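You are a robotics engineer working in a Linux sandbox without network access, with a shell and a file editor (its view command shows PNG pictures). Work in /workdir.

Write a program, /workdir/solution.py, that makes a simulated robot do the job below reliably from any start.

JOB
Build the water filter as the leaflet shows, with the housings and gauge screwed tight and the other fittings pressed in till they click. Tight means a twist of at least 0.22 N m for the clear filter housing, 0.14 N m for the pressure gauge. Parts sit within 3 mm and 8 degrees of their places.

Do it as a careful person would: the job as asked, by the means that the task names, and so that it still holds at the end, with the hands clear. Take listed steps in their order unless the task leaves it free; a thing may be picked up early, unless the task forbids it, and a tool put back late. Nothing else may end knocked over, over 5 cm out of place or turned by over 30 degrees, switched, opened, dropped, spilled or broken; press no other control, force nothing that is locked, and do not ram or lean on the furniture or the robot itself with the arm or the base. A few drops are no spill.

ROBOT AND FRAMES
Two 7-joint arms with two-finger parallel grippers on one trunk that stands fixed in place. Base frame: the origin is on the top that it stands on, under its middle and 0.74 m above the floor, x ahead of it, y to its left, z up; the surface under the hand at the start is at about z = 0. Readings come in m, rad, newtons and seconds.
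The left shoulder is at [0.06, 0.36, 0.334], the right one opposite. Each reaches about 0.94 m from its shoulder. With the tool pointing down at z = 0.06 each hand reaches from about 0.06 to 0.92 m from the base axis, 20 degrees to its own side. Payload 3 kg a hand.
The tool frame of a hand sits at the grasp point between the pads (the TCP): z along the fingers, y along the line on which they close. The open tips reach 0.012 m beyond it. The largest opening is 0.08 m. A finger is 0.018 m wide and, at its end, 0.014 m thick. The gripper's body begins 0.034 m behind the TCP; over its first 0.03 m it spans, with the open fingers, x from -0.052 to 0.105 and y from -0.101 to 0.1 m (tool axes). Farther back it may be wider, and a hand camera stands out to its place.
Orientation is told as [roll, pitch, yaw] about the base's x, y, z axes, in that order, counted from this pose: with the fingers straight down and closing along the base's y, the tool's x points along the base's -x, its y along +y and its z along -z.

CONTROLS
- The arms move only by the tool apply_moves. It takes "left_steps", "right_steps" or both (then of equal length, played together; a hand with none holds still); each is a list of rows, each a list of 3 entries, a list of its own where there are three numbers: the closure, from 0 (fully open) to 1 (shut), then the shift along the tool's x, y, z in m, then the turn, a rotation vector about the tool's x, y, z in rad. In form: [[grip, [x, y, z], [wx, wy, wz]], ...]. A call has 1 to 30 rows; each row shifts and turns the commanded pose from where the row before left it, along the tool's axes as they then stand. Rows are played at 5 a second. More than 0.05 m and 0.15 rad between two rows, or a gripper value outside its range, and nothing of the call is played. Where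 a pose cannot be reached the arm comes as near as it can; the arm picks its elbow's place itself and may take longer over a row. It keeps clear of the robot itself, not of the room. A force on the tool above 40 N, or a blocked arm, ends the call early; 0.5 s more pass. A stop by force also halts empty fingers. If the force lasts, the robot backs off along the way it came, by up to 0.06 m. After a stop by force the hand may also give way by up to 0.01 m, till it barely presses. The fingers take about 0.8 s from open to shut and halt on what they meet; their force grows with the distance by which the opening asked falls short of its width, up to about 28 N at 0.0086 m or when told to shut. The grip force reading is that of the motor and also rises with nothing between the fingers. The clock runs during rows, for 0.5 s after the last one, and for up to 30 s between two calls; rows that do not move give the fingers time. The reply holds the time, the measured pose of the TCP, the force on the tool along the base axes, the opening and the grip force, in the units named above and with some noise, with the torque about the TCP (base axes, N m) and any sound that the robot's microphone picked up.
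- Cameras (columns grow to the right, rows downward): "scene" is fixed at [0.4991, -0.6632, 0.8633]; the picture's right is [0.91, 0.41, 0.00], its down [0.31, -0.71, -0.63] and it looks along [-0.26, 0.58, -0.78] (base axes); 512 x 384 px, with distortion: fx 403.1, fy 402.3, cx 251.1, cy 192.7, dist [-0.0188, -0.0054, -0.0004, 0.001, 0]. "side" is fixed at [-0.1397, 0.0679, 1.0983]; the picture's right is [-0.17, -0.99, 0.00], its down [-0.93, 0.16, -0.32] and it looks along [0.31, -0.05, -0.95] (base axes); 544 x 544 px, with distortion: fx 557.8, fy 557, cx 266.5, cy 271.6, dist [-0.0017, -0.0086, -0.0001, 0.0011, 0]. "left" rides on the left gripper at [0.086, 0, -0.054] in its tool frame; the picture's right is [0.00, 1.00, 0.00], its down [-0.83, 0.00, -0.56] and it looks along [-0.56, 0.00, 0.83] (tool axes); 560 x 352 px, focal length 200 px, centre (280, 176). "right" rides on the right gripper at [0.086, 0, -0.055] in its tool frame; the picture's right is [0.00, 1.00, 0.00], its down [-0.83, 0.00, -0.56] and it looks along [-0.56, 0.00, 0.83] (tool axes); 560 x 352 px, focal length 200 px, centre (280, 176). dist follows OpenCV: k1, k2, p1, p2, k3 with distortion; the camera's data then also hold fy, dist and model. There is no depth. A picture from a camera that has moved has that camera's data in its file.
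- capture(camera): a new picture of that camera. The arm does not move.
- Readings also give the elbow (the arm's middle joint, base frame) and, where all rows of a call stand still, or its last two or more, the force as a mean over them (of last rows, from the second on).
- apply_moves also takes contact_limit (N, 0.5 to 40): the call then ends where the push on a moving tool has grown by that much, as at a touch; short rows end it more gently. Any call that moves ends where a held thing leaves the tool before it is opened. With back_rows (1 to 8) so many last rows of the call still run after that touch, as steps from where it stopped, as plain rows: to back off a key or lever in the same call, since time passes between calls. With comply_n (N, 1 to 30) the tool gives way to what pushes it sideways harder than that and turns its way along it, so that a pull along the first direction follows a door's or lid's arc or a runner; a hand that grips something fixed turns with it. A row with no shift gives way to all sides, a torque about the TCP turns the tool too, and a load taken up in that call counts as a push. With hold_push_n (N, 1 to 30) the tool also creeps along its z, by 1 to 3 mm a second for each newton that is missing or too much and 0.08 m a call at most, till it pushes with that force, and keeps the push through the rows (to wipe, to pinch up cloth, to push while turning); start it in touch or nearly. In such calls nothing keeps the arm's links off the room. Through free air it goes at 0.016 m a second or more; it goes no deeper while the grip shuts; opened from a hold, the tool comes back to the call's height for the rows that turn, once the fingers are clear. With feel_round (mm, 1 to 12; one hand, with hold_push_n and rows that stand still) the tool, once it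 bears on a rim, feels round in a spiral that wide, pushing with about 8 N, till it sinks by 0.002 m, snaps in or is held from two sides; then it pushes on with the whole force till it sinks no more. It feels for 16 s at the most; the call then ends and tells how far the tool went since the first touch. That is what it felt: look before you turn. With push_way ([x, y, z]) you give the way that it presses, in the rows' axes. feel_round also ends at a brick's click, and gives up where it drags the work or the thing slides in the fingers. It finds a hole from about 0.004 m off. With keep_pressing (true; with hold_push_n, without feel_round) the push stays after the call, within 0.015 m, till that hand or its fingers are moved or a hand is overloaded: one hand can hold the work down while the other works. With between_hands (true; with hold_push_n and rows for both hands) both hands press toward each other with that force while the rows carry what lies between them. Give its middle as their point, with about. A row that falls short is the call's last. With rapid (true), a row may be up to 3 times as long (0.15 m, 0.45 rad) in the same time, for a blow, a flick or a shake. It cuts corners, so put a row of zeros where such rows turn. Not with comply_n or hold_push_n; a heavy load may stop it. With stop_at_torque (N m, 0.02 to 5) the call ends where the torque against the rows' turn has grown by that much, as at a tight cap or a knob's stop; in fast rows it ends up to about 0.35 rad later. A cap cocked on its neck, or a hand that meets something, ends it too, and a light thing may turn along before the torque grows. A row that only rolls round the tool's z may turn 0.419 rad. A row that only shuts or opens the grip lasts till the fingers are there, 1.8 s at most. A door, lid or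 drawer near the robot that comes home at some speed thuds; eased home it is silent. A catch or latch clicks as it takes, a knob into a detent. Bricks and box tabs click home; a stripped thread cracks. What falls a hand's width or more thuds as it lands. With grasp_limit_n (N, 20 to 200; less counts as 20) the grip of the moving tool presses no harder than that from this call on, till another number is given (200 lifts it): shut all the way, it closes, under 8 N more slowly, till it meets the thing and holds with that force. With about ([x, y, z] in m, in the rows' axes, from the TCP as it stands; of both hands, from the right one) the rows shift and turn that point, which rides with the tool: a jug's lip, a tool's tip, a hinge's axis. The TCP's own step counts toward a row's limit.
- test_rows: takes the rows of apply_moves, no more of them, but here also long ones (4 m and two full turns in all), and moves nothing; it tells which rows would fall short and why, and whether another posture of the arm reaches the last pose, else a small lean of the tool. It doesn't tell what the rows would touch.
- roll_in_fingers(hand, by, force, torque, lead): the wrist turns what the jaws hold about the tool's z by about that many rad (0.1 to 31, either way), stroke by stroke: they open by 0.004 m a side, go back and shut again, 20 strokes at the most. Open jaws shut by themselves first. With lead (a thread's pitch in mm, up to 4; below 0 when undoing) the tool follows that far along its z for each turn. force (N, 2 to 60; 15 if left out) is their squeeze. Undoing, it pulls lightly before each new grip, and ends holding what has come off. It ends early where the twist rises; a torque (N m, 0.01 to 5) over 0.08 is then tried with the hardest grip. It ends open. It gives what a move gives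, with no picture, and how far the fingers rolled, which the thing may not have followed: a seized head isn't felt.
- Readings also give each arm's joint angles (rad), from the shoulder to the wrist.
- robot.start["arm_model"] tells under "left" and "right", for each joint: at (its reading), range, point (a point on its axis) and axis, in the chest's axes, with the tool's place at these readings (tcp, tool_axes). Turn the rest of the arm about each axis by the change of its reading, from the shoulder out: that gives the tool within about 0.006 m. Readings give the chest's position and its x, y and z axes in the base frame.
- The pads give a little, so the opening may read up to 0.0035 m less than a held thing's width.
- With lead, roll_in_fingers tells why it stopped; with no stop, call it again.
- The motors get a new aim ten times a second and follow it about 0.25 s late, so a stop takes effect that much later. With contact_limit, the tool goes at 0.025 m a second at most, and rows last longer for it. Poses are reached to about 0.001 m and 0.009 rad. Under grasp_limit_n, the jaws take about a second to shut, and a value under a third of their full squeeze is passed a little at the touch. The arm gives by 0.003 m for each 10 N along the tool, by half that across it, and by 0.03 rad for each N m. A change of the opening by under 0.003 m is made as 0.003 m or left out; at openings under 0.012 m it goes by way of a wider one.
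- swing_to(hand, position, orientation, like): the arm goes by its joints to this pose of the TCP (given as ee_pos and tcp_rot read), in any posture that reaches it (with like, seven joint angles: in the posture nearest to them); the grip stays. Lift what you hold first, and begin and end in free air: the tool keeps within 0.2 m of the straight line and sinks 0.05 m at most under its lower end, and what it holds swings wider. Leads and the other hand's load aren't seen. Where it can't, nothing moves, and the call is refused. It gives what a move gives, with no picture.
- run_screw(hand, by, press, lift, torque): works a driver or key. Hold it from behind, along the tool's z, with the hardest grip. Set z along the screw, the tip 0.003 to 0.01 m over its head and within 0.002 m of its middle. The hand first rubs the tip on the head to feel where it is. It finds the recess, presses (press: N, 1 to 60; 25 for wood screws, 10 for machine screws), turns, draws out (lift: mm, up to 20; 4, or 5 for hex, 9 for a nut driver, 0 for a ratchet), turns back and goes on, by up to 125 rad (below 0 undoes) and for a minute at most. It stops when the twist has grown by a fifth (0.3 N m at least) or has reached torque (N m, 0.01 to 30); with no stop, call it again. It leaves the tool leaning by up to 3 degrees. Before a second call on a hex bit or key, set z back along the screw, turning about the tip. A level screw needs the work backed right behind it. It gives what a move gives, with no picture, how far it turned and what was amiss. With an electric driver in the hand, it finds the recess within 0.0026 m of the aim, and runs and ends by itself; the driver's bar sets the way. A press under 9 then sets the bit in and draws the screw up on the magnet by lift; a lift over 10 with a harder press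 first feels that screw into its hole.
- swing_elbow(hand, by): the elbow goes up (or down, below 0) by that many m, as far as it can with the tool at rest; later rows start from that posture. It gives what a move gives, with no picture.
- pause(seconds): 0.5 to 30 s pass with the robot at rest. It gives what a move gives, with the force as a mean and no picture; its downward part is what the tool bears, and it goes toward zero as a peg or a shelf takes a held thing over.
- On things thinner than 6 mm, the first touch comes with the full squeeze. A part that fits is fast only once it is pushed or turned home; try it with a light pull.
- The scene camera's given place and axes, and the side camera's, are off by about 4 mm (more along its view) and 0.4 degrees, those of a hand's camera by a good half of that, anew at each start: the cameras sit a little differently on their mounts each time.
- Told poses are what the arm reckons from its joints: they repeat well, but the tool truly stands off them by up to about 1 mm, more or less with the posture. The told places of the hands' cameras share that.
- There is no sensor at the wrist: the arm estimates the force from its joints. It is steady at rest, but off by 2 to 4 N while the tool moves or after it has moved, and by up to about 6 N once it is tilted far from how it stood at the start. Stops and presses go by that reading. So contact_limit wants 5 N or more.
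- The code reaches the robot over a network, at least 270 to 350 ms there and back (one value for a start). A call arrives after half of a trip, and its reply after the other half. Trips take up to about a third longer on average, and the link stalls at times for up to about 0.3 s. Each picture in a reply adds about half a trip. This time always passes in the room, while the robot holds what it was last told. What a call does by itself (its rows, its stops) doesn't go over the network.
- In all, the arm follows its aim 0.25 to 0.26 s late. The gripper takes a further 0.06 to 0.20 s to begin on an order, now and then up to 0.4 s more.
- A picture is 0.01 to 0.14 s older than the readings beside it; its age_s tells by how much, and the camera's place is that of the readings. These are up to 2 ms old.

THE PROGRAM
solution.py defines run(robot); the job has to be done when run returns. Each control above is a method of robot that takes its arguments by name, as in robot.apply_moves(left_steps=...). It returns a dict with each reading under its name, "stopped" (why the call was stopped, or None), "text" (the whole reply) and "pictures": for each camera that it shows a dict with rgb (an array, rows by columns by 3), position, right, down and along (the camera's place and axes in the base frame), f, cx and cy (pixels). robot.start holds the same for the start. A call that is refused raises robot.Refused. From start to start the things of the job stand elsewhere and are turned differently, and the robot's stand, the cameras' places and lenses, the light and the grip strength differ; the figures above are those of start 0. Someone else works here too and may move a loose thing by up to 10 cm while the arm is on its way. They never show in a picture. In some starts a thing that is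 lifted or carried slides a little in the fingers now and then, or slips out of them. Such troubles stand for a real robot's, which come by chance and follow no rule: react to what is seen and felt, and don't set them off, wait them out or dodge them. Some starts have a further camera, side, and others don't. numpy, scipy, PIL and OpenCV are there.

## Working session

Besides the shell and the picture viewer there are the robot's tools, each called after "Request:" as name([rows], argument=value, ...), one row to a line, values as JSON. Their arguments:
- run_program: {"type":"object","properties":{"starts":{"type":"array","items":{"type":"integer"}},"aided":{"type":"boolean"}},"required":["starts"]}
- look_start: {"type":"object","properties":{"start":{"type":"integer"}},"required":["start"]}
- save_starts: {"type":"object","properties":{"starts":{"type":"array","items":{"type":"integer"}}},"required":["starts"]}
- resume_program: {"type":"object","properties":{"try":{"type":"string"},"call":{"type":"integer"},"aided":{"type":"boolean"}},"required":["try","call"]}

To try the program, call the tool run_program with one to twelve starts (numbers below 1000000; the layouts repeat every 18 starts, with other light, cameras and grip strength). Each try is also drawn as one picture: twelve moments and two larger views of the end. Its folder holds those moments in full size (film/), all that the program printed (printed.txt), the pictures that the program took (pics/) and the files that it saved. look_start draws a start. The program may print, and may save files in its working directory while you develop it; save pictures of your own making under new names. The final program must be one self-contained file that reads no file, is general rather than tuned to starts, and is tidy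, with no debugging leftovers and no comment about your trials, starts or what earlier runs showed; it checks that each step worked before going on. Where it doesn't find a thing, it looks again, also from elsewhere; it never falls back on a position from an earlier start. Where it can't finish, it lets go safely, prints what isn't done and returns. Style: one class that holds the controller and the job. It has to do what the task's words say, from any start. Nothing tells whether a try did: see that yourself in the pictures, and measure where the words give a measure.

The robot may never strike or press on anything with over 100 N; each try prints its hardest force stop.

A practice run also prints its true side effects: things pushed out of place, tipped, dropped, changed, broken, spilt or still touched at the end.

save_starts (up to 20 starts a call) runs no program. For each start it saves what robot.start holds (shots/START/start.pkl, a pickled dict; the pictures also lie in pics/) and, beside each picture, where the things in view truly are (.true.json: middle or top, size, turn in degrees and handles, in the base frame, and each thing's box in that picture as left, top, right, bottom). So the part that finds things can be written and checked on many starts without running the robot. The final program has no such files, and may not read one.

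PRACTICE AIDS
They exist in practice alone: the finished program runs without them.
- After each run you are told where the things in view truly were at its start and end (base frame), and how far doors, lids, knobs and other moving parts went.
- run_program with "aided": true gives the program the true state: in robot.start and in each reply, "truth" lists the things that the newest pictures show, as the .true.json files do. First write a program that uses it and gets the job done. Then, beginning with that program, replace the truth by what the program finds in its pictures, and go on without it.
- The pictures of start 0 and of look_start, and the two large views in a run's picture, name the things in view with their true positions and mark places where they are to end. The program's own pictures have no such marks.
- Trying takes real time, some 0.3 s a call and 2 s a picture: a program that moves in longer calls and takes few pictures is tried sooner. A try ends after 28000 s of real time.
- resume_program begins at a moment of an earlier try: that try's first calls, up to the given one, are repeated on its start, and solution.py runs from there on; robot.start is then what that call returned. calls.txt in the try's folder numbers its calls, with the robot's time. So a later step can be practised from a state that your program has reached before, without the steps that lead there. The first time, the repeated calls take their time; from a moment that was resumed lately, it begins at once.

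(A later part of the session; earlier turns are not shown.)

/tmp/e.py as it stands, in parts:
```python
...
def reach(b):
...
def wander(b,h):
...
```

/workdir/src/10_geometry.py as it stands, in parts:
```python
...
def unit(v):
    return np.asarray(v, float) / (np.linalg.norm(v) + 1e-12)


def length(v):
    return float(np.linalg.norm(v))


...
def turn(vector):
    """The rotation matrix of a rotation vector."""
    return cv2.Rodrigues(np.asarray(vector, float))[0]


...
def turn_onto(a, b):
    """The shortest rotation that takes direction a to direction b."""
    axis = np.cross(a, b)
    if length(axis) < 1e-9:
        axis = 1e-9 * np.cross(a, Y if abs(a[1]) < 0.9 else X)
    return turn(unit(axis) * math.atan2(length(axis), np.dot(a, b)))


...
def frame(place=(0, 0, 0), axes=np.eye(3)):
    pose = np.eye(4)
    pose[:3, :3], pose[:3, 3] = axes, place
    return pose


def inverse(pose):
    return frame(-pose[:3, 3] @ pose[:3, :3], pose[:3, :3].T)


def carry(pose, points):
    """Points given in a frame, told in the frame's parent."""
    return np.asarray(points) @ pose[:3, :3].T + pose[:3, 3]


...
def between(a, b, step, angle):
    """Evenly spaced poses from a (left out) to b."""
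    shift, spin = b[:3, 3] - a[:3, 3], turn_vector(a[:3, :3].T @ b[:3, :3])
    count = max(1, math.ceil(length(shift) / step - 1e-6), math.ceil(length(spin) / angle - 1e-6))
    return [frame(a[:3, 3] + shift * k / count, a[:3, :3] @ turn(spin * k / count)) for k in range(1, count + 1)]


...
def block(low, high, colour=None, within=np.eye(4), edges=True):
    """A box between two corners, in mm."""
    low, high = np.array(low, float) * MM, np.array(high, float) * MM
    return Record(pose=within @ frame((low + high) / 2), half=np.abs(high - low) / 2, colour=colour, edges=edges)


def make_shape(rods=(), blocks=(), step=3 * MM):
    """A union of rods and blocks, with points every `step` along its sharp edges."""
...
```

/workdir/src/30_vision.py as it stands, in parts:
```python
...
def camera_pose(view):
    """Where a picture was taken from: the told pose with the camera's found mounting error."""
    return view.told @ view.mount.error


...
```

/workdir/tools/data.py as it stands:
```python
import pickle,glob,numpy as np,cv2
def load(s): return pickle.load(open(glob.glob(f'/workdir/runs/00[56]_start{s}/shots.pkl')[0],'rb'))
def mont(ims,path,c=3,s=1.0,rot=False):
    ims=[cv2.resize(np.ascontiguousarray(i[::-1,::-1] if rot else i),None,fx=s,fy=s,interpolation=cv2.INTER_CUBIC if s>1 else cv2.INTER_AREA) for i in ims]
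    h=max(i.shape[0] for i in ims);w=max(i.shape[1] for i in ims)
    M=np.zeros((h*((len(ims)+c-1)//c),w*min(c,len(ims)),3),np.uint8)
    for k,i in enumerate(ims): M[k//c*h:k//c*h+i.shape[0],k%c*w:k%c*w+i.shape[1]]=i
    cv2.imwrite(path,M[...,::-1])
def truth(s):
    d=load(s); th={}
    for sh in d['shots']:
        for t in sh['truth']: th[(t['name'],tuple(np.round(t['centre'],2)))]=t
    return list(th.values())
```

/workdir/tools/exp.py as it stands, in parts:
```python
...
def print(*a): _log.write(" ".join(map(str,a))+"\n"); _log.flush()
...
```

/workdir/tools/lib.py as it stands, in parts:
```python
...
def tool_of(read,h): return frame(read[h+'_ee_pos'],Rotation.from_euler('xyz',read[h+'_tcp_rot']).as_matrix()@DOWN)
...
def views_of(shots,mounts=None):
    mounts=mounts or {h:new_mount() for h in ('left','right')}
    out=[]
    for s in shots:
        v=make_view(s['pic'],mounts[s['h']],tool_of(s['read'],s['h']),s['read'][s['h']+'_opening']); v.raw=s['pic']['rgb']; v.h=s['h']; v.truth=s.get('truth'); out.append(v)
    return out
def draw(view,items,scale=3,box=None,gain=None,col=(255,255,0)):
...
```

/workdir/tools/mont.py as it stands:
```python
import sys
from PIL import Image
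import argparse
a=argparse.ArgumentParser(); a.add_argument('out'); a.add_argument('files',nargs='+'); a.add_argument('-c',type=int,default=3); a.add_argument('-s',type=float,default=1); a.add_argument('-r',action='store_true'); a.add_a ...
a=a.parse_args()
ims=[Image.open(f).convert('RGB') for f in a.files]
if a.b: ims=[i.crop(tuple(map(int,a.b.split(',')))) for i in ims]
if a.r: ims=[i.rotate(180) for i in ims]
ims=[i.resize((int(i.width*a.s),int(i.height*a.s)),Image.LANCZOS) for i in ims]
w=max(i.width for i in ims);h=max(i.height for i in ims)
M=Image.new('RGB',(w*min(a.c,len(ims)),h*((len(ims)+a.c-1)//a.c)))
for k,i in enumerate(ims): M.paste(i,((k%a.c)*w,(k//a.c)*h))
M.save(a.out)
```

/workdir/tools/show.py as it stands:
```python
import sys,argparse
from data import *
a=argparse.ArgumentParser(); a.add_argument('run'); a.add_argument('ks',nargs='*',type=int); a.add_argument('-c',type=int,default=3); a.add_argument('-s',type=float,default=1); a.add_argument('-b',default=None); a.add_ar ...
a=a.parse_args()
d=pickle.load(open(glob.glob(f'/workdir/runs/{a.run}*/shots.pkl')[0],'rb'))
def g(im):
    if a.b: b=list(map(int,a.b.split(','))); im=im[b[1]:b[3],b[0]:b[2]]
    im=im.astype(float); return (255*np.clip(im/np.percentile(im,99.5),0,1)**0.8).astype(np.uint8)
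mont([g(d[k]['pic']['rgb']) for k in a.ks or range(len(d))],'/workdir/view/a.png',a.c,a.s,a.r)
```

```bash
cd /workdir && sed -n 12,15p runs/009_start37/log.txt | cut -c1-400; ls runs/009_start37/film; head -c 1500 runs/009_start37/calls.txt | tail -c 600; python tools/mont.py view/a.png $(ls runs/009_start37/film/* | sed -n '5p;13p;14p') -s 1.2; python - <<'E'
import pickle,re
out,first,am=pickle.load(open('/workdir/runs/009_start7/reach.pkl','rb'))
last=None
for z,t,side,roll,text in out:
    m=re.findall(r'row (\d): ([^;]*); short by ([\d.]+) m and ([\d.]+)',text)
    if (z,t,side)!=last: print(); print(z,t,side,end=': '); last=(z,t,side)
    print(' '.join(f"{'' if r=='3' else 'r'+r}{'B' if 'body' in w else re.sub('[^0-9]','',w.split('(')[0]) or w}:{80+float(d)*1000:.0f}" for r,w,d,a in m) or 'ok',end=' | ')
print(set(re.sub(r'[\d.]+','N',o[4].split('rad')[-1]) for o in out))
E
```

```text
  shot 1 left held [('gauge', [0.262, -0.181, 0.155], -85.0, 0)]
  22.7 l  pos [261.4  65.1 160.9] err [-0.9  0.5  0.9] [0.003 0.002 0.003] F [-0.1, -2.5, 0.2] M [0.26, -0.05, 0.16] op 0.0391 28.2
  24.8 l  pos [262.4  64.4 155.1] err [ 0.1 -0.2 79.1] [ 0.005  0.002 -0.   ] F [-1.6, -1.5, -1.3] M [0.15, -0.31, -0.01] op 0.0391 28.0 stops so far: 1 stopped in row 1 (left hand): the arm was blocked (arm near the robot's body); the commanded pose is now the measured one
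  shot 2 left over [('gauge', [0.263, 0.064, 0.145], -15.0, 0)]
00_0s.png
01_14s.png
02_25s.png
03_35s.png
04_47s.png
05_58s.png
06_64s.png
07_75s.png
08_86s.png
09_98s.png
10_109s.png
11_120s.png
8.3 s capture
45 60.1 s apply_moves
46 61.1 s apply_moves
47 62.7 s apply_moves
48 63.8 s apply_moves
49 64.1 s capture
50 65.7 s apply_moves
51 66.7 s apply_moves
52 68.2 s apply_moves
53 69.3 s apply_moves
54 69.6 s capture
55 71.2 s apply_moves
56 72.3 s apply_moves
57 73.9 s apply_moves
58 74.9 s apply_moves
59 75.2 s capture
60 77.0 s apply_moves
61 78.0 s apply_moves
62 79.7 s apply_moves
63 80.6 s apply_moves
64 81.0 s capture
65 82.8 s apply_moves
66 83.8 s apply_moves
67 85.4 s apply_moves
68 86.4 s apply_moves
69 86.7 s capture
70 88.5 s apply_moves
71 89.6 s apply_moves
72 91.0 s ap
0.03 -25 0: B:303 | B:303 | B:303 | B:303 | B:303 | B:338 | B:338 | 
0.03 -25 30: B:341 | B:337 | B:337 | 4:280 | B:286 | B:286 | 4:280 | 
0.03 0 0: B:272 | B:233 | B:264 | B:231 | B:267 | B:220 | B:215 | 
0.03 0 30: B:271 | 4:255 | B:264 | 4:256 | B:264 | 4:256 | 4:257 | 
0.03 20 0: B:242 | 4:227 | B:243 | 4:227 | B:243 | 4:227 | 47:254 | 
0.03 20 30: B:242 | 4:223 | 47:246 | B:224 | B:244 | B:209 | 4:198 | 
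0.03 40 0: B:205 | 4:197 | B:212 | B:202 | B:214 | 4:197 | 47:174 | 
0.03 40 30: B:209 | B:184 | B:217 | B:214 | B:217 | B:184 | B:178 | 
0.03 60 0: B:171 | B:187 | B:200 | B:193 | B:200 | B:187 | B:170 | 
0.03 60 30: B:175 | B:174 | B:203 | B:208 | B:203 | B:174 | B:164 | 
0.12 -25 0: 4:292 | 45:288 | 45:288 | 45:288 | 47:309 | 45:288 | 45:288 | 
0.12 -25 30: 4:354 | 4:355 | 4:355 | 4:354 | 4:354 | 4:354 | 4:354 | 
0.12 0 0: 4:324 | 4:324 | 4:324 | 4:324 | 4:324 | 4:324 | 4:359 | 
0.12 0 30: 4:311 | 4:321 | B:309 | 4:311 | 4:311 | 4:311 | 4:311 | 
0.12 20 0: B:256 | B:256 | B:256 | B:256 | B:256 | B:256 | B:265 | 
0.12 20 30: 24:228 | 24:228 | 24:228 | 24:228 | 24:228 | B:244 | B:245 | 
0.12 40 0: B:183 | 4:209 | B:212 | 4:209 | B:212 | 4:208 | 4:208 | 
0.12 40 30: 4:196 | 4:196 | B:214 | B:214 | B:214 | 4:196 | 4:196 | 
0.12 60 0: B:173 | B:187 | B:195 | B:192 | B:195 | B:187 | B:173 | 
0.12 60 30: B:195 | B:175 | B:197 | B:208 | B:197 | B:175 | B:195 | 
0.25 -25 0: B:391 | B:391 | B:391 | 4:397 | B:397 | 4:397 | 4:397 | 
0.25 -25 30: B:368 | B:368 | B:380 | B:368 | B:368 | B:368 | B:368 | 
0.25 0 0: B:296 | B:296 | B:296 | B:281 | B:287 | 24:279 | 24:278 | 
0.25 0 30: B:274 | B:278 | 24:281 | B:277 | B:275 | B:278 | B:256 | 
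0.25 20 0: 4:231 | B:230 | B:228 | B:230 | B:228 | B:228 | B:211 | 
0.25 20 30: B:218 | B:220 | 47:221 | B:217 | B:221 | B:220 | B:206 | 
0.25 40 0: B:170 | B:168 | B:177 | B:164 | B:183 | B:159 | 4:161 | 
0.25 40 30: B:168 | B:168 | B:178 | 4:161 | B:184 | B:155 | B:159 | 
0.25 60 0: B:130 | B:155 | B:158 | B:131 | B:165 | B:139 | B:133 | 
0.25 60 30: B:137 | B:155 | B:164 | B:142 | B:173 | B:139 | B:139 | {'; no clear posture reaches the last pose from here)'}
```

View /workdir/view/a.png

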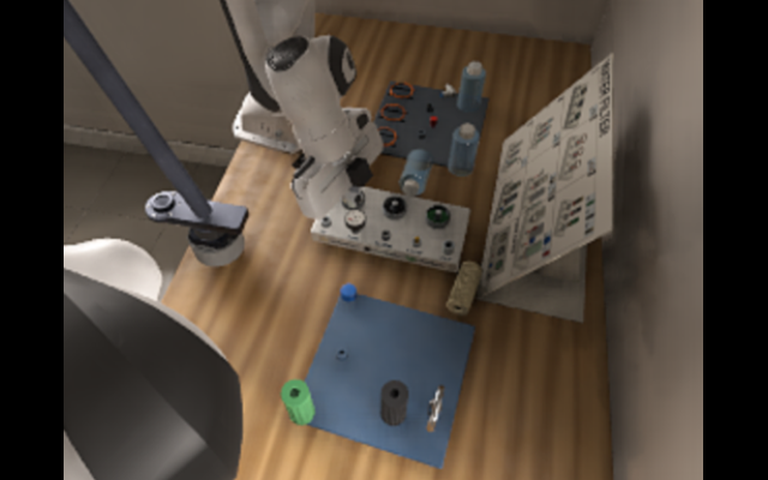

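```bash
cd /workdir
cat > src/40_arm.py <<'E'


# ------------------------------------------------------------- kinematics

def make_chain(model, chest):
    """The fixed steps between an arm's joints, each of which turns about its own z."""
    steps, before = [], inverse(chest)
    for point, axis, at in zip(model["point"], model["axis"], model["at"]):
        joint = frame(point, turn_onto(Z, unit(axis)))
        steps.append(inverse(before) @ joint @ frame(axes=turn(-at * Z)))
        before = joint
    tool = frame(model["tcp"], Rotation.from_matrix(np.transpose(model["tool_axes"])).as_matrix())
    low, high = np.transpose(model["range"])
    return Record(steps=steps, tip=inverse(before) @ tool, low=low, high=high, shoulder=steps[0][:3, 3])


def joint_frames(chain, postures):
    """For each posture, the frames of the seven joints and of the tool."""
    postures = np.atleast_2d(postures)
    spins = np.tile(np.eye(4), postures.shape + (1, 1))
    spins[..., 0, 0] = spins[..., 1, 1] = np.cos(postures)
    spins[..., 1, 0] = np.sin(postures)
    spins[..., 0, 1] = -spins[..., 1, 0]
    frames = [chain.steps[0] @ spins[:, 0]]
    for k in range(1, 7):
        frames.append(frames[-1] @ chain.steps[k] @ spins[:, k])
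    return np.stack(frames + [frames[-1] @ chain.tip], 1)


def jacobians(frames):
    axes = frames[:, :7, :3, 2]
    return np.concatenate([np.cross(axes, frames[:, 7:, :3, 3] - frames[:, :7, :3, 3]), axes], 2).transpose(0, 2, 1)


def pose_errors(poses, goals):
    spin = Rotation.from_matrix(goals[:, :3, :3] @ poses[:, :3, :3].transpose(0, 2, 1)).as_rotvec()
    return np.hstack([goals[:, :3, 3] - poses[:, :3, 3], spin])
E
cat > tools/t.py <<'E'
from lib import *
np.set_printoptions(suppress=True,linewidth=200,precision=2)
out,am=pickle.load(open('/workdir/runs/009_start25/wander.pkl','rb'))
ch=make_chain(am['left'],frame(out[0]['chest position'],np.array(out[0]['chest axes']).T))
Q=np.array([o['left_joint angles'] for o in out]); T=np.array([tool_of(o,'left') for o in out])
F=joint_frames(ch,Q); print(np.abs(pose_errors(F[:,7],T)).max(0)*1000)
for k in range(1,len(Q)):
    q=Q[k-1].copy()
    for P in between(T[k-1],T[k],0.01,0.03):
        for i in range(2):
            f=joint_frames(ch,q); q=q+np.linalg.pinv(jacobians(f)[0])@pose_errors(f[:,7],P[None])[0]
    if k%2==0: print(Q[k],'d',(Q[k]-q)[[0,2,4]],'R' if 'out of reach' in out[k]['text'] else '', round(out[k]['time']-out[k-1]['time'],1), len(between(T[k-1],T[k],0.049,0.148)))
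E
cd tools; python t.py
```

```text
[0.83 0.93 2.38 4.56 4.14 3.06]
[ 0.19 -0.91 -0.06  2.96 -0.06  0.91 -0.43] d [ 0. -0. -0.]  1.5 3
[ 0.68 -1.03 -0.52  3.04 -0.62  0.86 -0.21] d [ 0.   -0.01 -0.01]  1.2 1
[ 0.84 -0.39  0.01  2.64 -0.89  0.73  0.24] d [-0.01  0.    0.01]  2.1 5
[ 0.92 -0.65 -0.26  2.76 -0.38  1.   -0.07] d [ 0.01 -0.01 -0.01]  1.2 2
[ 1.13 -0.52 -0.41  2.58 -0.19  1.3  -0.54] d [ 0.01 -0.01 -0.  ]  1.6 4
[ 1.39 -0.1  -0.35  2.14 -0.17  1.5  -1.47] d [-0.02  0.02  0.  ]  1.6 4
[ 1.26 -0.41 -0.53  2.44 -0.35  1.27 -1.61] d [-0.01  0.01  0.01]  1.3 2
[ 1.28 -0.49 -0.62  2.54 -0.27  0.97 -1.63] d [-0.01  0.01  0.01]  1.4 2
[ 1.6  -0.35 -0.68  2.58  0.09  0.36 -1.55] d [-0.01  0.01  0.02]  1.3 2
[ 1.06 -0.59 -0.1   2.77 -0.52  0.76 -0.93] d [-0.  0.  0.]  1.4 2
[ 1.07 -0.49 -0.11  2.6  -0.35  1.09 -0.93] d [-0.01  0.    0.  ]  1.4 3
[ 1.09 -0.06 -0.35  2.1   0.29  1.42 -1.23] d [-0.01  0.01  0.  ]  1.5 3
[ 0.94 -0.7  -0.33  2.7  -0.05  1.14 -1.27] d [-0.    0.01  0.01]  1.2 2
[ 0.89 -0.9  -0.21  2.93  0.02  0.76 -1.  ] d [-0.  0.  0.]  1.5 3
[ 0.6  -0.39  0.51  2.75  0.18 -0.01 -0.08] d [ 0. -0. -0.]  1.4 3
[ 1.11 -0.27 -0.04  2.56  0.76  0.33 -0.27] d [ 0.   -0.    0.01]  1.6 3
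[ 0.98 -0.41 -0.09  2.61  0.54  0.69 -0.18] d [-0.01  0.01  0.01]  1.5 3
[ 0.74 -0.82 -0.02  2.81 -0.09  1.03 -0.32] d [-0.  0.  0.]  1.5 3
[ 0.78 -0.52  0.04  2.67 -0.5   0.83 -0.81] d [-0.  0.  0.]  1.8 4
[ 0.65 -0.44  0.16  2.63 -0.76  0.98 -0.43] d [ 0.02 -0.02 -0.01]  1.8 5
[ 0.39 -0.4   0.2   2.53 -0.5   1.4   0.47] d [-0.01  0.01  0.  ]  1.8 5
[ 0.53 -0.1   0.37  2.17 -0.33  1.33  0.52] d [-0.01  0.01  0.  ]  1.5 3
[ 0.56 -0.01  0.43  2.1  -0.3   1.12  0.44] d [-0.  0.  0.]  1.1 1
[ 0.56 -0.17  0.37  2.38 -0.17  0.8   0.14] d [-0.  0.  0.]  1.0 1
[ 0.77 -0.64 -0.05  2.84  0.37  0.7  -0.46] d [ 0.02 -0.02 -0.02]  1.3 2
[ 0.58 -0.69 -0.03  2.78  0.25  0.99 -0.26] d [-0. -0.  0.]  1.5 3
[ 0.39 -0.18  0.22  2.22 -0.13  1.53  0.41] d [-0.01  0.01 -0.  ]  1.4 3
[ 0.53 -0.14  0.28  2.28 -0.28  1.13 -0.42] d [-0.  0. -0.]  1.6 4
[ 0.59  0.04  0.29  2.1  -0.16  1.2  -0.66] d [-0.  0.  0.]  1.5 3
[ 0.59  0.29  0.27  1.75  0.13  1.66 -0.15] d [-0.  0. -0.]  1.5 3
[ 0.46 -0.23  0.17  2.31  0.    1.49 -0.22] d [-0.  0. -0.]  1.7 2
[ 0.52 -0.38  0.16  2.47 -0.05  1.39 -0.28] d [-0.  0.  0.]  1.3 2
[ 0.68 -0.11  0.34  2.26 -0.01  1.26 -0.35] d [-0.01  0.    0.  ]  2.0 2
[ 0.71 -0.6  -0.15  2.74  0.12  0.79 -1.53] d [-0. -0.  0.]  1.5 3
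[ 0.57 -0.6  -0.14  2.77  0.2   0.73 -1.26] d [ 0. -0. -0.]  2.1 6
[ 0.28 -0.28  0.35  2.48  0.21  1.09  0.46] d [-0. -0. -0.]  2.0 6
[ 0.33 -0.63  0.12  2.81  0.46  0.9   0.07] d [-0.  0. -0.]  1.4 2
[ 0.47 -0.58 -0.02  2.78  0.4   0.85 -0.48] d [-0.  0.  0.]  2.4 5
[ 0.64 -0.26  0.04  2.48  0.06  0.81 -1.19] d [-0.  0.  0.]  1.6 4
[ 0.78 -0.48  0.04  2.75  0.07  0.6  -1.54] d [0. 0. 0.]  1.3 2
[ 0.79 -0.57 -0.01  2.75 -0.01  0.84 -1.72] d [ 0. -0.  0.]  1.3 2
[ 0.66 -0.39 -0.03  2.49 -0.2   1.33 -1.73] d [ 0. -0.  0.]  1.2 2
[ 0.43 -0.53  0.1   2.58 -0.2   1.53 -0.78] d [-0.  0. -0.]  1.6 4
[ 0.31 -0.37  0.17  2.48  0.01  1.65 -0.25] d [-0.  0. -0.]  1.2 2
[ 0.34  0.02  0.2   2.23  0.37  1.66 -0.07] d [-0.  0.  0.]  1.2 2
```

```bash
cd /workdir && cat > tools/t.py <<'E'
from lib import *
import re
np.set_printoptions(suppress=True,linewidth=200,precision=2)
out,first,am=pickle.load(open('/workdir/runs/009_start7/reach.pkl','rb'))
ch=make_chain(am['left'],frame(first['chest position'],np.array(first['chest axes']).T))
q0=np.array(first['left_joint angles'])
def follow(q,way):
    for T in way:
        for P in between(joint_frames(ch,q)[0,7],T,0.02,0.06):
            for i in range(2):
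                f=joint_frames(ch,q); q=q+np.linalg.pinv(jacobians(f)[0])@pose_errors(f[:,7],P[None])[0]
    return q
Rx,Ry,Rz=[lambda a,k=k:turn(k*a*DEG) for k in (X,Y,Z)]
pts=dict(palm=[(a,b,c) for a in(-20,20) for b in np.linspace(-102,102,11) for c in (-36,-100)],cam=[(112,0,-50),(112,0,-80)],fing=[(a,b,12) for a in(-9,9) for b in (-54,-40,40,54)])
def rep(tag,q):
    f=joint_frames(ch,q)[0]; w=f[5,:3,3]-ch.shoulder; s=''
    for k,p in pts.items():
        P=carry(f[7],np.array(p)*MM); r=np.hypot(*(P-ch.shoulder)[:,:2].T); s+=f' {k} {r.min()*1000:.0f}@{P[r.argmin(),2]*1000:.0f}'
    print(tag,q,'wrist',round(length(w[:2])*1000),round(w[2]*1000),s)
for z,t,side,roll,text in out:
    m=re.findall(r'row (\d): ([^;]*); short by ([\d.]+) m and ([\d.]+)',text)[0]
    if 'body' not in m[1] or roll not in (0,90) : continue
    Rb=Ry(t)@Rx(side)@Rz(roll)@DOWN
    rep((z,t,side,roll),follow(q0,[frame([.55,.36,.35],Rz(roll)@DOWN),frame([.55,.36,z],Rb),frame([.08+float(m[2]),.36,z],Rb)]))
lean=lambda az,t:Rz(az)@Ry(t)@DOWN
q=follow(q0,[frame([.38,.4,.34],DOWN),frame([.35,0,.3],lean(-40,0)),frame([.263,-.181,.2],lean(-90,-22)),frame([.262,.064,.155],lean(-20,-22))]); rep('blocked',q)
E
cd tools; python t.py
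```

```text
(0.03, -25, 0, 0) [ 0.02  0.69 -0.02  3.16 -0.01 -1.15  0.02] wrist 76 -153  palm 183@112 cam 108@55 fing 243@15
(0.03, -25, 0, 90) [ 0.18  0.7  -0.16  3.16 -0.07 -1.16  1.69] wrist 77 -153  palm 110@78 cam 237@103 fing 199@-4
(0.03, -25, 30, 0) [ 0.15  0.2   0.03  2.89 -1.97  0.66  2.25] wrist 245 -87  palm 208@146 cam 155@45 fing 271@41
(0.03, -25, 30, 90) [ 0.01  0.2   0.16  2.9  -1.97  0.68  3.82] wrist 240 -87  palm 147@74 cam 304@42 fing 231@2
(0.03, 0, 0, 0) [ 0.02  0.18 -0.03  3.21 -0.02 -0.25  0.01] wrist 124 -97  palm 192@66 cam 100@80 fing 207@18
(0.03, 0, 0, 90) [ 0.14  0.19 -0.18  3.23 -0.13 -0.27  1.66] wrist 117 -97  palm 104@130 cam 233@110 fing 150@18
(0.03, 0, 30, 0) [ 0.24  0.13 -0.1   3.   -1.41  0.51  1.54] wrist 210 -81  palm 191@71 cam 102@73 fing 204@-0
(0.03, 0, 30, 90) [ 0.1   0.13  0.03  3.01 -1.44  0.53  3.14] wrist 205 -81  palm 102@71 cam 238@17 fing 150@15
(0.03, 20, 0, 0) [-0.02  0.08  0.02  3.11 -0.01  0.3   0.01] wrist 170 -79  palm 176@71 cam 94@115 fing 174@22
(0.03, 20, 0, 90) [-0.16  0.08  0.14  3.11 -0.07  0.3   1.61] wrist 171 -79  palm 101@99 cam 229@77 fing 128@37
(0.03, 20, 30, 0) [ 0.2   0.15  0.    2.99 -0.84  0.62  0.95] wrist 211 -84  palm 174@57 cam 95@109 fing 166@5
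(0.03, 40, 0, 0) [-0.02  0.18  0.02  2.99 -0.01  0.68  0.01] wrist 211 -89  palm 153@70 cam 91@140 fing 136@27
(0.03, 40, 0, 90) [-0.16  0.18  0.14  2.97 -0.06  0.69  1.61] wrist 218 -89  palm 99@123 cam 215@68 fing 103@56
(0.03, 40, 30, 0) [ 0.17  0.25  0.1   2.91 -0.5   0.83  0.58] wrist 232 -101  palm 150@51 cam 94@135 fing 125@7
(0.03, 40, 30, 90) [ 0.03  0.27  0.21  2.89 -0.55  0.86  2.18] wrist 241 -101  palm 99@112 cam 192@20 fing 106@53
(0.03, 60, 0, 0) [-0.02  0.37  0.02  2.84 -0.01  0.98  0.01] wrist 246 -124  palm 132@65 cam 98@152 fing 104@32
(0.03, 60, 0, 90) [-0.16  0.4   0.12  2.76 -0.07  1.04  1.63] wrist 275 -124  palm 122@136 cam 215@55 fing 103@71
(0.03, 60, 30, 0) [ 0.15  0.43  0.13  2.8  -0.35  1.06  0.37] wrist 255 -135  palm 126@53 cam 100@149 fing 88@19
(0.03, 60, 30, 90) [ 0.02  0.45  0.22  2.73 -0.42  1.13  1.96] wrist 282 -135  palm 116@129 cam 180@24 fing 103@69
(0.12, 0, 30, 90) [-0.   -0.32  0.24  3.08 -0.77  0.65  2.47] wrist 199 0  palm 147@161 cam 277@107 fing 195@105
(0.12, 20, 0, 0) [-0.02 -0.43  0.02  3.12  0.01  0.79 -0.01] wrist 184 11  palm 190@161 cam 108@205 fing 188@112
(0.12, 20, 0, 90) [-0.11 -0.43  0.15  3.12  0.09  0.8   1.51] wrist 184 11  palm 114@189 cam 241@167 fing 141@127
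(0.12, 40, 0, 0) [-0.02 -0.36  0.02  3.11  0.01  1.09 -0.01] wrist 189 1  palm 131@160 cam 69@230 fing 115@117
(0.12, 40, 0, 90) [-0.14 -0.26  0.16  3.02  0.05  1.08  1.53] wrist 218 1  palm 99@213 cam 215@158 fing 103@146
(0.12, 40, 30, 90) [ 0.05 -0.18  0.3   2.99 -0.28  1.14  1.92] wrist 229 -12  palm 96@202 cam 190@110 fing 103@143
(0.12, 60, 0, 0) [-0.02 -0.03  0.02  2.92  0.    1.29 -0.  ] wrist 248 -34  palm 134@155 cam 100@242 fing 106@122
(0.12, 60, 0, 90) [-0.15  0.02  0.15  2.85 -0.    1.32  1.57] wrist 270 -34  palm 117@226 cam 210@145 fing 98@161
(0.12, 60, 30, 0) [ 0.15  0.06  0.17  2.85 -0.25  1.35  0.23] wrist 270 -45  palm 144@138 cam 119@239 fing 106@109
(0.12, 60, 30, 90) [ 0.02  0.07  0.3   2.84 -0.26  1.35  1.81] wrist 272 -45  palm 110@219 cam 175@114 fing 97@159
(0.25, -25, 0, 0) [-0.01 -0.78  0.02  3.15  0.03  0.34 -0.02] wrist 164 67  palm 271@332 cam 196@275 fing 330@235
(0.25, -25, 0, 90) [-0.05 -0.78  0.1   3.14  0.16  0.35  1.47] wrist 164 67  palm 197@298 cam 318@323 fing 287@216
(0.25, -25, 30, 0) [ 0.04 -0.81  0.21  3.1  -0.75  0.69  0.88] wrist 173 86  palm 235@366 cam 182@265 fing 298@261
(0.25, -25, 30, 90) [-0.06 -0.77  0.3   3.07 -0.7   0.63  2.41] wrist 183 84  palm 190@294 cam 343@262 fing 274@222
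(0.25, 0, 0, 0) [-0.01 -1.03  0.02  3.1   0.02  1.08 -0.01] wrist 148 123  palm 216@286 cam 124@300 fing 230@238
(0.25, 0, 0, 90) [-0.08 -1.04  0.1   3.1   0.1   1.08  1.49] wrist 148 123  palm 135@286 cam 261@300 fing 182@238
(0.25, 0, 30, 0) [ 0.24 -1.01  0.19  3.1  -0.35  1.24  0.48] wrist 152 116  palm 194@291 cam 105@293 fing 207@220
(0.25, 20, 0, 90) [-0.1  -1.02  0.11  3.04  0.07  1.46  1.49] wrist 157 141  palm 87@319 cam 216@297 fing 113@257
(0.25, 20, 30, 0) [ 0.26 -0.96  0.2   3.05 -0.22  1.53  0.31] wrist 166 126  palm 151@277 cam 72@329 fing 142@225
(0.25, 40, 0, 0) [-0.02 -0.89  0.02  3.02  0.01  1.72 -0.01] wrist 176 131  palm 118@290 cam 56@360 fing 103@247
(0.25, 40, 0, 90) [-0.11 -0.86  0.12  3.    0.05  1.7   1.5 ] wrist 183 131  palm 65@343 cam 186@288 fing 68@276
(0.25, 40, 30, 0) [ 0.27 -0.83  0.2   3.02 -0.14  1.74  0.19] wrist 185 115  palm 112@279 cam 56@355 fing 86@233
(0.25, 40, 30, 90) [ 0.16 -0.8   0.3   3.   -0.11  1.7   1.7 ] wrist 194 114  palm 64@332 cam 164@240 fing 67@273
(0.25, 60, 0, 0) [-0.02 -0.67  0.02  2.99  0.    1.86 -0.01] wrist 205 96  palm 91@285 cam 57@372 fing 68@252
(0.25, 60, 0, 90) [-0.13 -0.55  0.14  2.92  0.03  1.82  1.51] wrist 233 96  palm 81@356 cam 180@275 fing 61@291
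(0.25, 60, 30, 0) [ 0.25 -0.6   0.21  2.98 -0.1   1.85  0.08] wrist 215 83  palm 92@278 cam 64@369 fing 54@243
(0.25, 60, 30, 90) [ 0.11 -0.51  0.31  2.91 -0.12  1.81  1.6 ] wrist 239 82  palm 80@349 cam 153@244 fing 64@289
blocked [ 0.38 -0.29  0.56  2.99 -0.7   0.1   1.29] wrist 228 4  palm 258@240 cam 261@187 fing 326@141
```

```bash
cd /workdir && grep -E "reach|stop" runs/009_start0/log.txt | cut -c1-60,150-330; python tools/show.py 009_start0 -c 4 -s 0.85
```

```text
  14.3 l  pos [ 204.6 -187.2  262.4] err [  0.6   1.2 114.2]ut of reach, approached as far as the arm can: row 1 (row 1: the arm would meet the other arm; short by 0.034 m and 0.0 rad)
  30.6 l  pos [ 175.5 -185.7  319. ] err [  0.5   1.4 173.9]ut of reach, approached as far as the arm can: row 2 (row 2: the arm would meet the other arm; short by 0.02 m and 0.0 rad)
  38.6 l  pos [ 202.5 -346.1  449.4] err [  6.2  13.  175.3] of reach, approached as far as the arm can: row 10 (row 10: the arm would meet the other arm; short by 0.013 m and 0.052 rad)
  47.5 l  pos [ 244.2 -268.1  451.5] err [ 50.5 123.1 182.5]out of reach, approached as far as the arm can: row 6 (row 6: the arm is stretched; short by 0.025 m and 0.052 rad)
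  69.4 l  pos [329.5 537.1 412.5] err [-120.5  137.1   12.5]st leant on something, up to 44 N hardest press of base, trunk or arm so far: 36 N stops so far: 1 stopped in row 5 (left hand): the arm was blocked (hand on something outside); the
  72.0 l  pos [500.2 399.3 400.1] err [ 0.2 -0.7  0.1] [ 0.0ase, trunk or arm so far: 36 N stops so far: 1
  74.5 l  pos [449.6 499.7 399.7] err [-0.4 -0.3 -0.3] [-0.0 base, trunk or arm so far: 36 N stops so far: 1
  77.0 l  pos [399.6 550.6 400.1] err [-0.4  0.6  0.1] [-0.0base, trunk or arm so far: 36 N stops so far: 1
```

View /workdir/view/a.png

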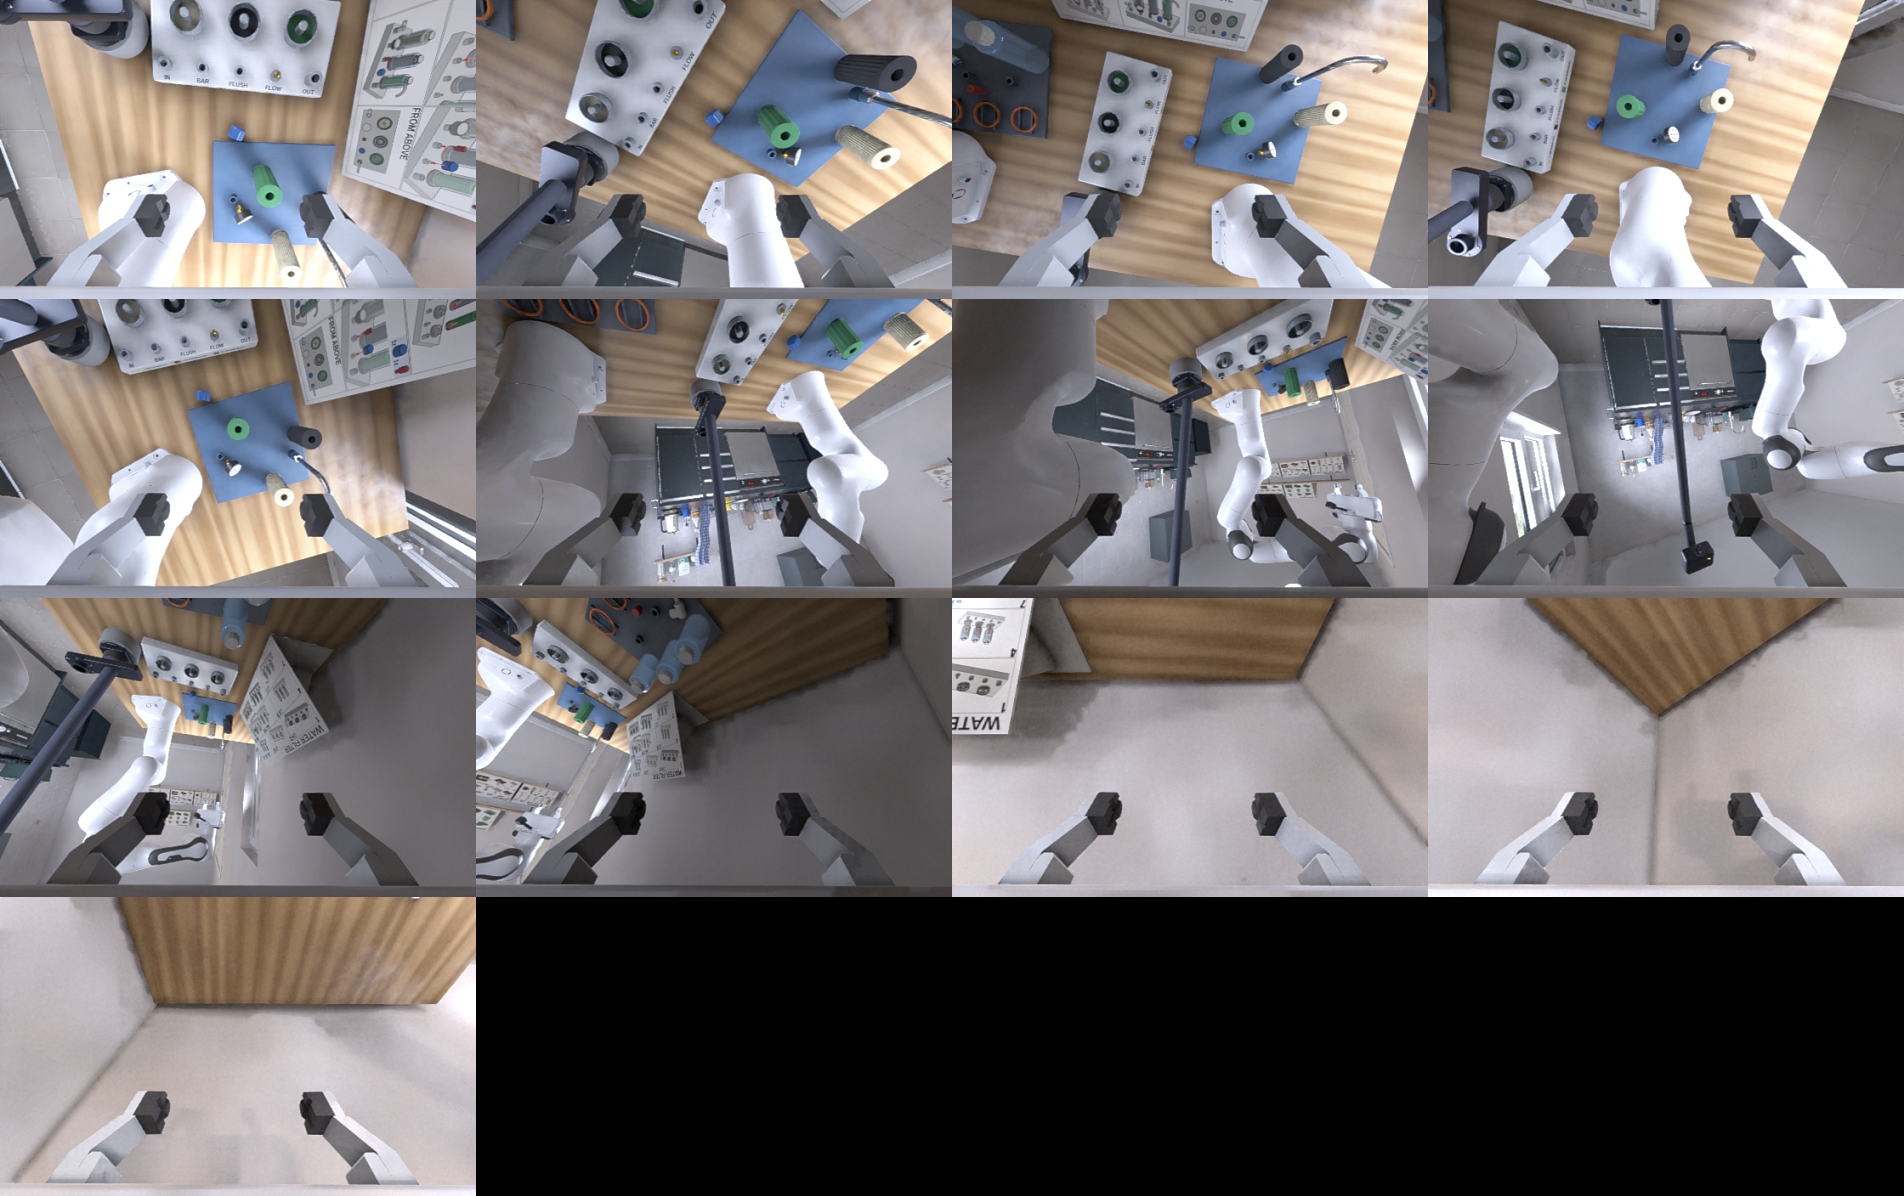

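```bash
cd /workdir && grep -B4 "69.4 l" runs/009_start0/log.txt | cut -c1-700; cat > tools/t.py <<'E'
from lib import *
np.set_printoptions(suppress=True,linewidth=200,precision=3)
d=pickle.load(open('/workdir/runs/009_start0/shots.pkl','rb')); W=views_of(d)
for s in d[4:11]: print(s['read']['left_joint angles'],s['read']['left_elbow'])
print(d[0]['read']['right_joint angles'],d[0]['read']['right_elbow'],d[0]['read']['left_joint angles'],d[0]['read']['left_elbow'])
def ray(k,u,v):
    u=(u-476*(k%4))/.85; v=(v-299*(k//4))/.85; c=camera_pose(W[k]); return c[:3,3],c[:3,:3]@[(u-280)/200.2,(v-176)/200.2,1]
def hit(k,u,v,z=0): e,r=ray(k,u,v); return e+r*(z-e[2])/r[2]
print(hit(10,1297,679),hit(11,1659,716),hit(12,157,1004),hit(12,437,1003),hit(10,1100,680))
post=make_shape([rod(0,50,45),rod(50,75,40),rod(75,1100,13)],[block((-95,-30,75),(60,30,85))])
mont([draw(W[k],[(post,np.eye(4))],2.2,box=b) for k,b in ((1,[0,100,250,352]),(4,[0,0,250,200]),(5,[150,50,400,352]),(6,[150,30,400,352]),(8,[0,0,250,300]),(3,[0,150,250,352]))],'/workdir/view/a.png',3)
E
cd tools; python t.py
```

```text
  62.4 l  pos [301.2 181.2 593.8] err [-28.8 181.2  93.8] [-0.197  0.05   0.207] F [1.8, 4.5, -4.0] M [-0.51, 0.5, 0.02] op 0.08 0.1
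  shot 7 left room []
  66.0 l  pos [323.8 367.5 451.9] err [-76.2 167.5  51.9] [-0.203  0.055  0.208] F [1.6, 2.0, -0.3] M [-0.25, -0.04, -0.09] op 0.08 0.1
  shot 8 left room []
  69.4 l  pos [329.5 537.1 412.5] err [-120.5  137.1   12.5] [-0.215  0.048  0.146] F [1.8, 2.2, 1.0] M [-0.12, 0.29, -0.02] op 0.08 0.1 the left wrist leant on something, up to 44 N hardest press of base, trunk or arm so far: 36 N stops so far: 1 stopped in row 5 (left hand): the arm was blocked (hand on something outside); the commanded pose is now the measured one
[1.112, 0.749, 0.464, 0.981, -0.489, 1.829, -0.389] [0.146, 0.1031, 0.516]
[1.044, -0.707, -0.485, 2.522, 0.241, 1.436, -2.251] [0.018, 0.5092, 0.622]
[0.415, -1.222, -0.7, 2.84, 0.119, 1.728, -2.025] [-0.1709, 0.5201, 0.5019]
[1.222, -0.579, -0.74, 1.96, 0.541, 2.094, -2.098] [0.07, 0.4939, 0.632]
[0.239, -1.058, -0.487, 2.616, 0.229, 1.477, -1.386] [-0.164, 0.4539, 0.5528]
[-0.047, -0.878, -0.634, 2.538, 0.045, 1.368, -1.189] [-0.1429, 0.3991, 0.587]
[-0.133, -0.517, 0.031, 2.489, 0.052, 0.897, -0.127] [-0.024, 0.3459, 0.6491]
[-0.061, -0.635, -0.466, 2.295, -0.272, 1.435, 0.288] [-0.0699, -0.3891, 0.632] [0.717, 0.394, 0.703, 1.784, -0.302, 1.401, -0.042] [0.16, 0.2019, 0.6021]
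[0.633 0.683 0.   ] [0.631 0.681 0.   ] [0.63  0.675 0.   ] [-0.157  0.672  0.   ] [0.634 0.158 0.   ]
```

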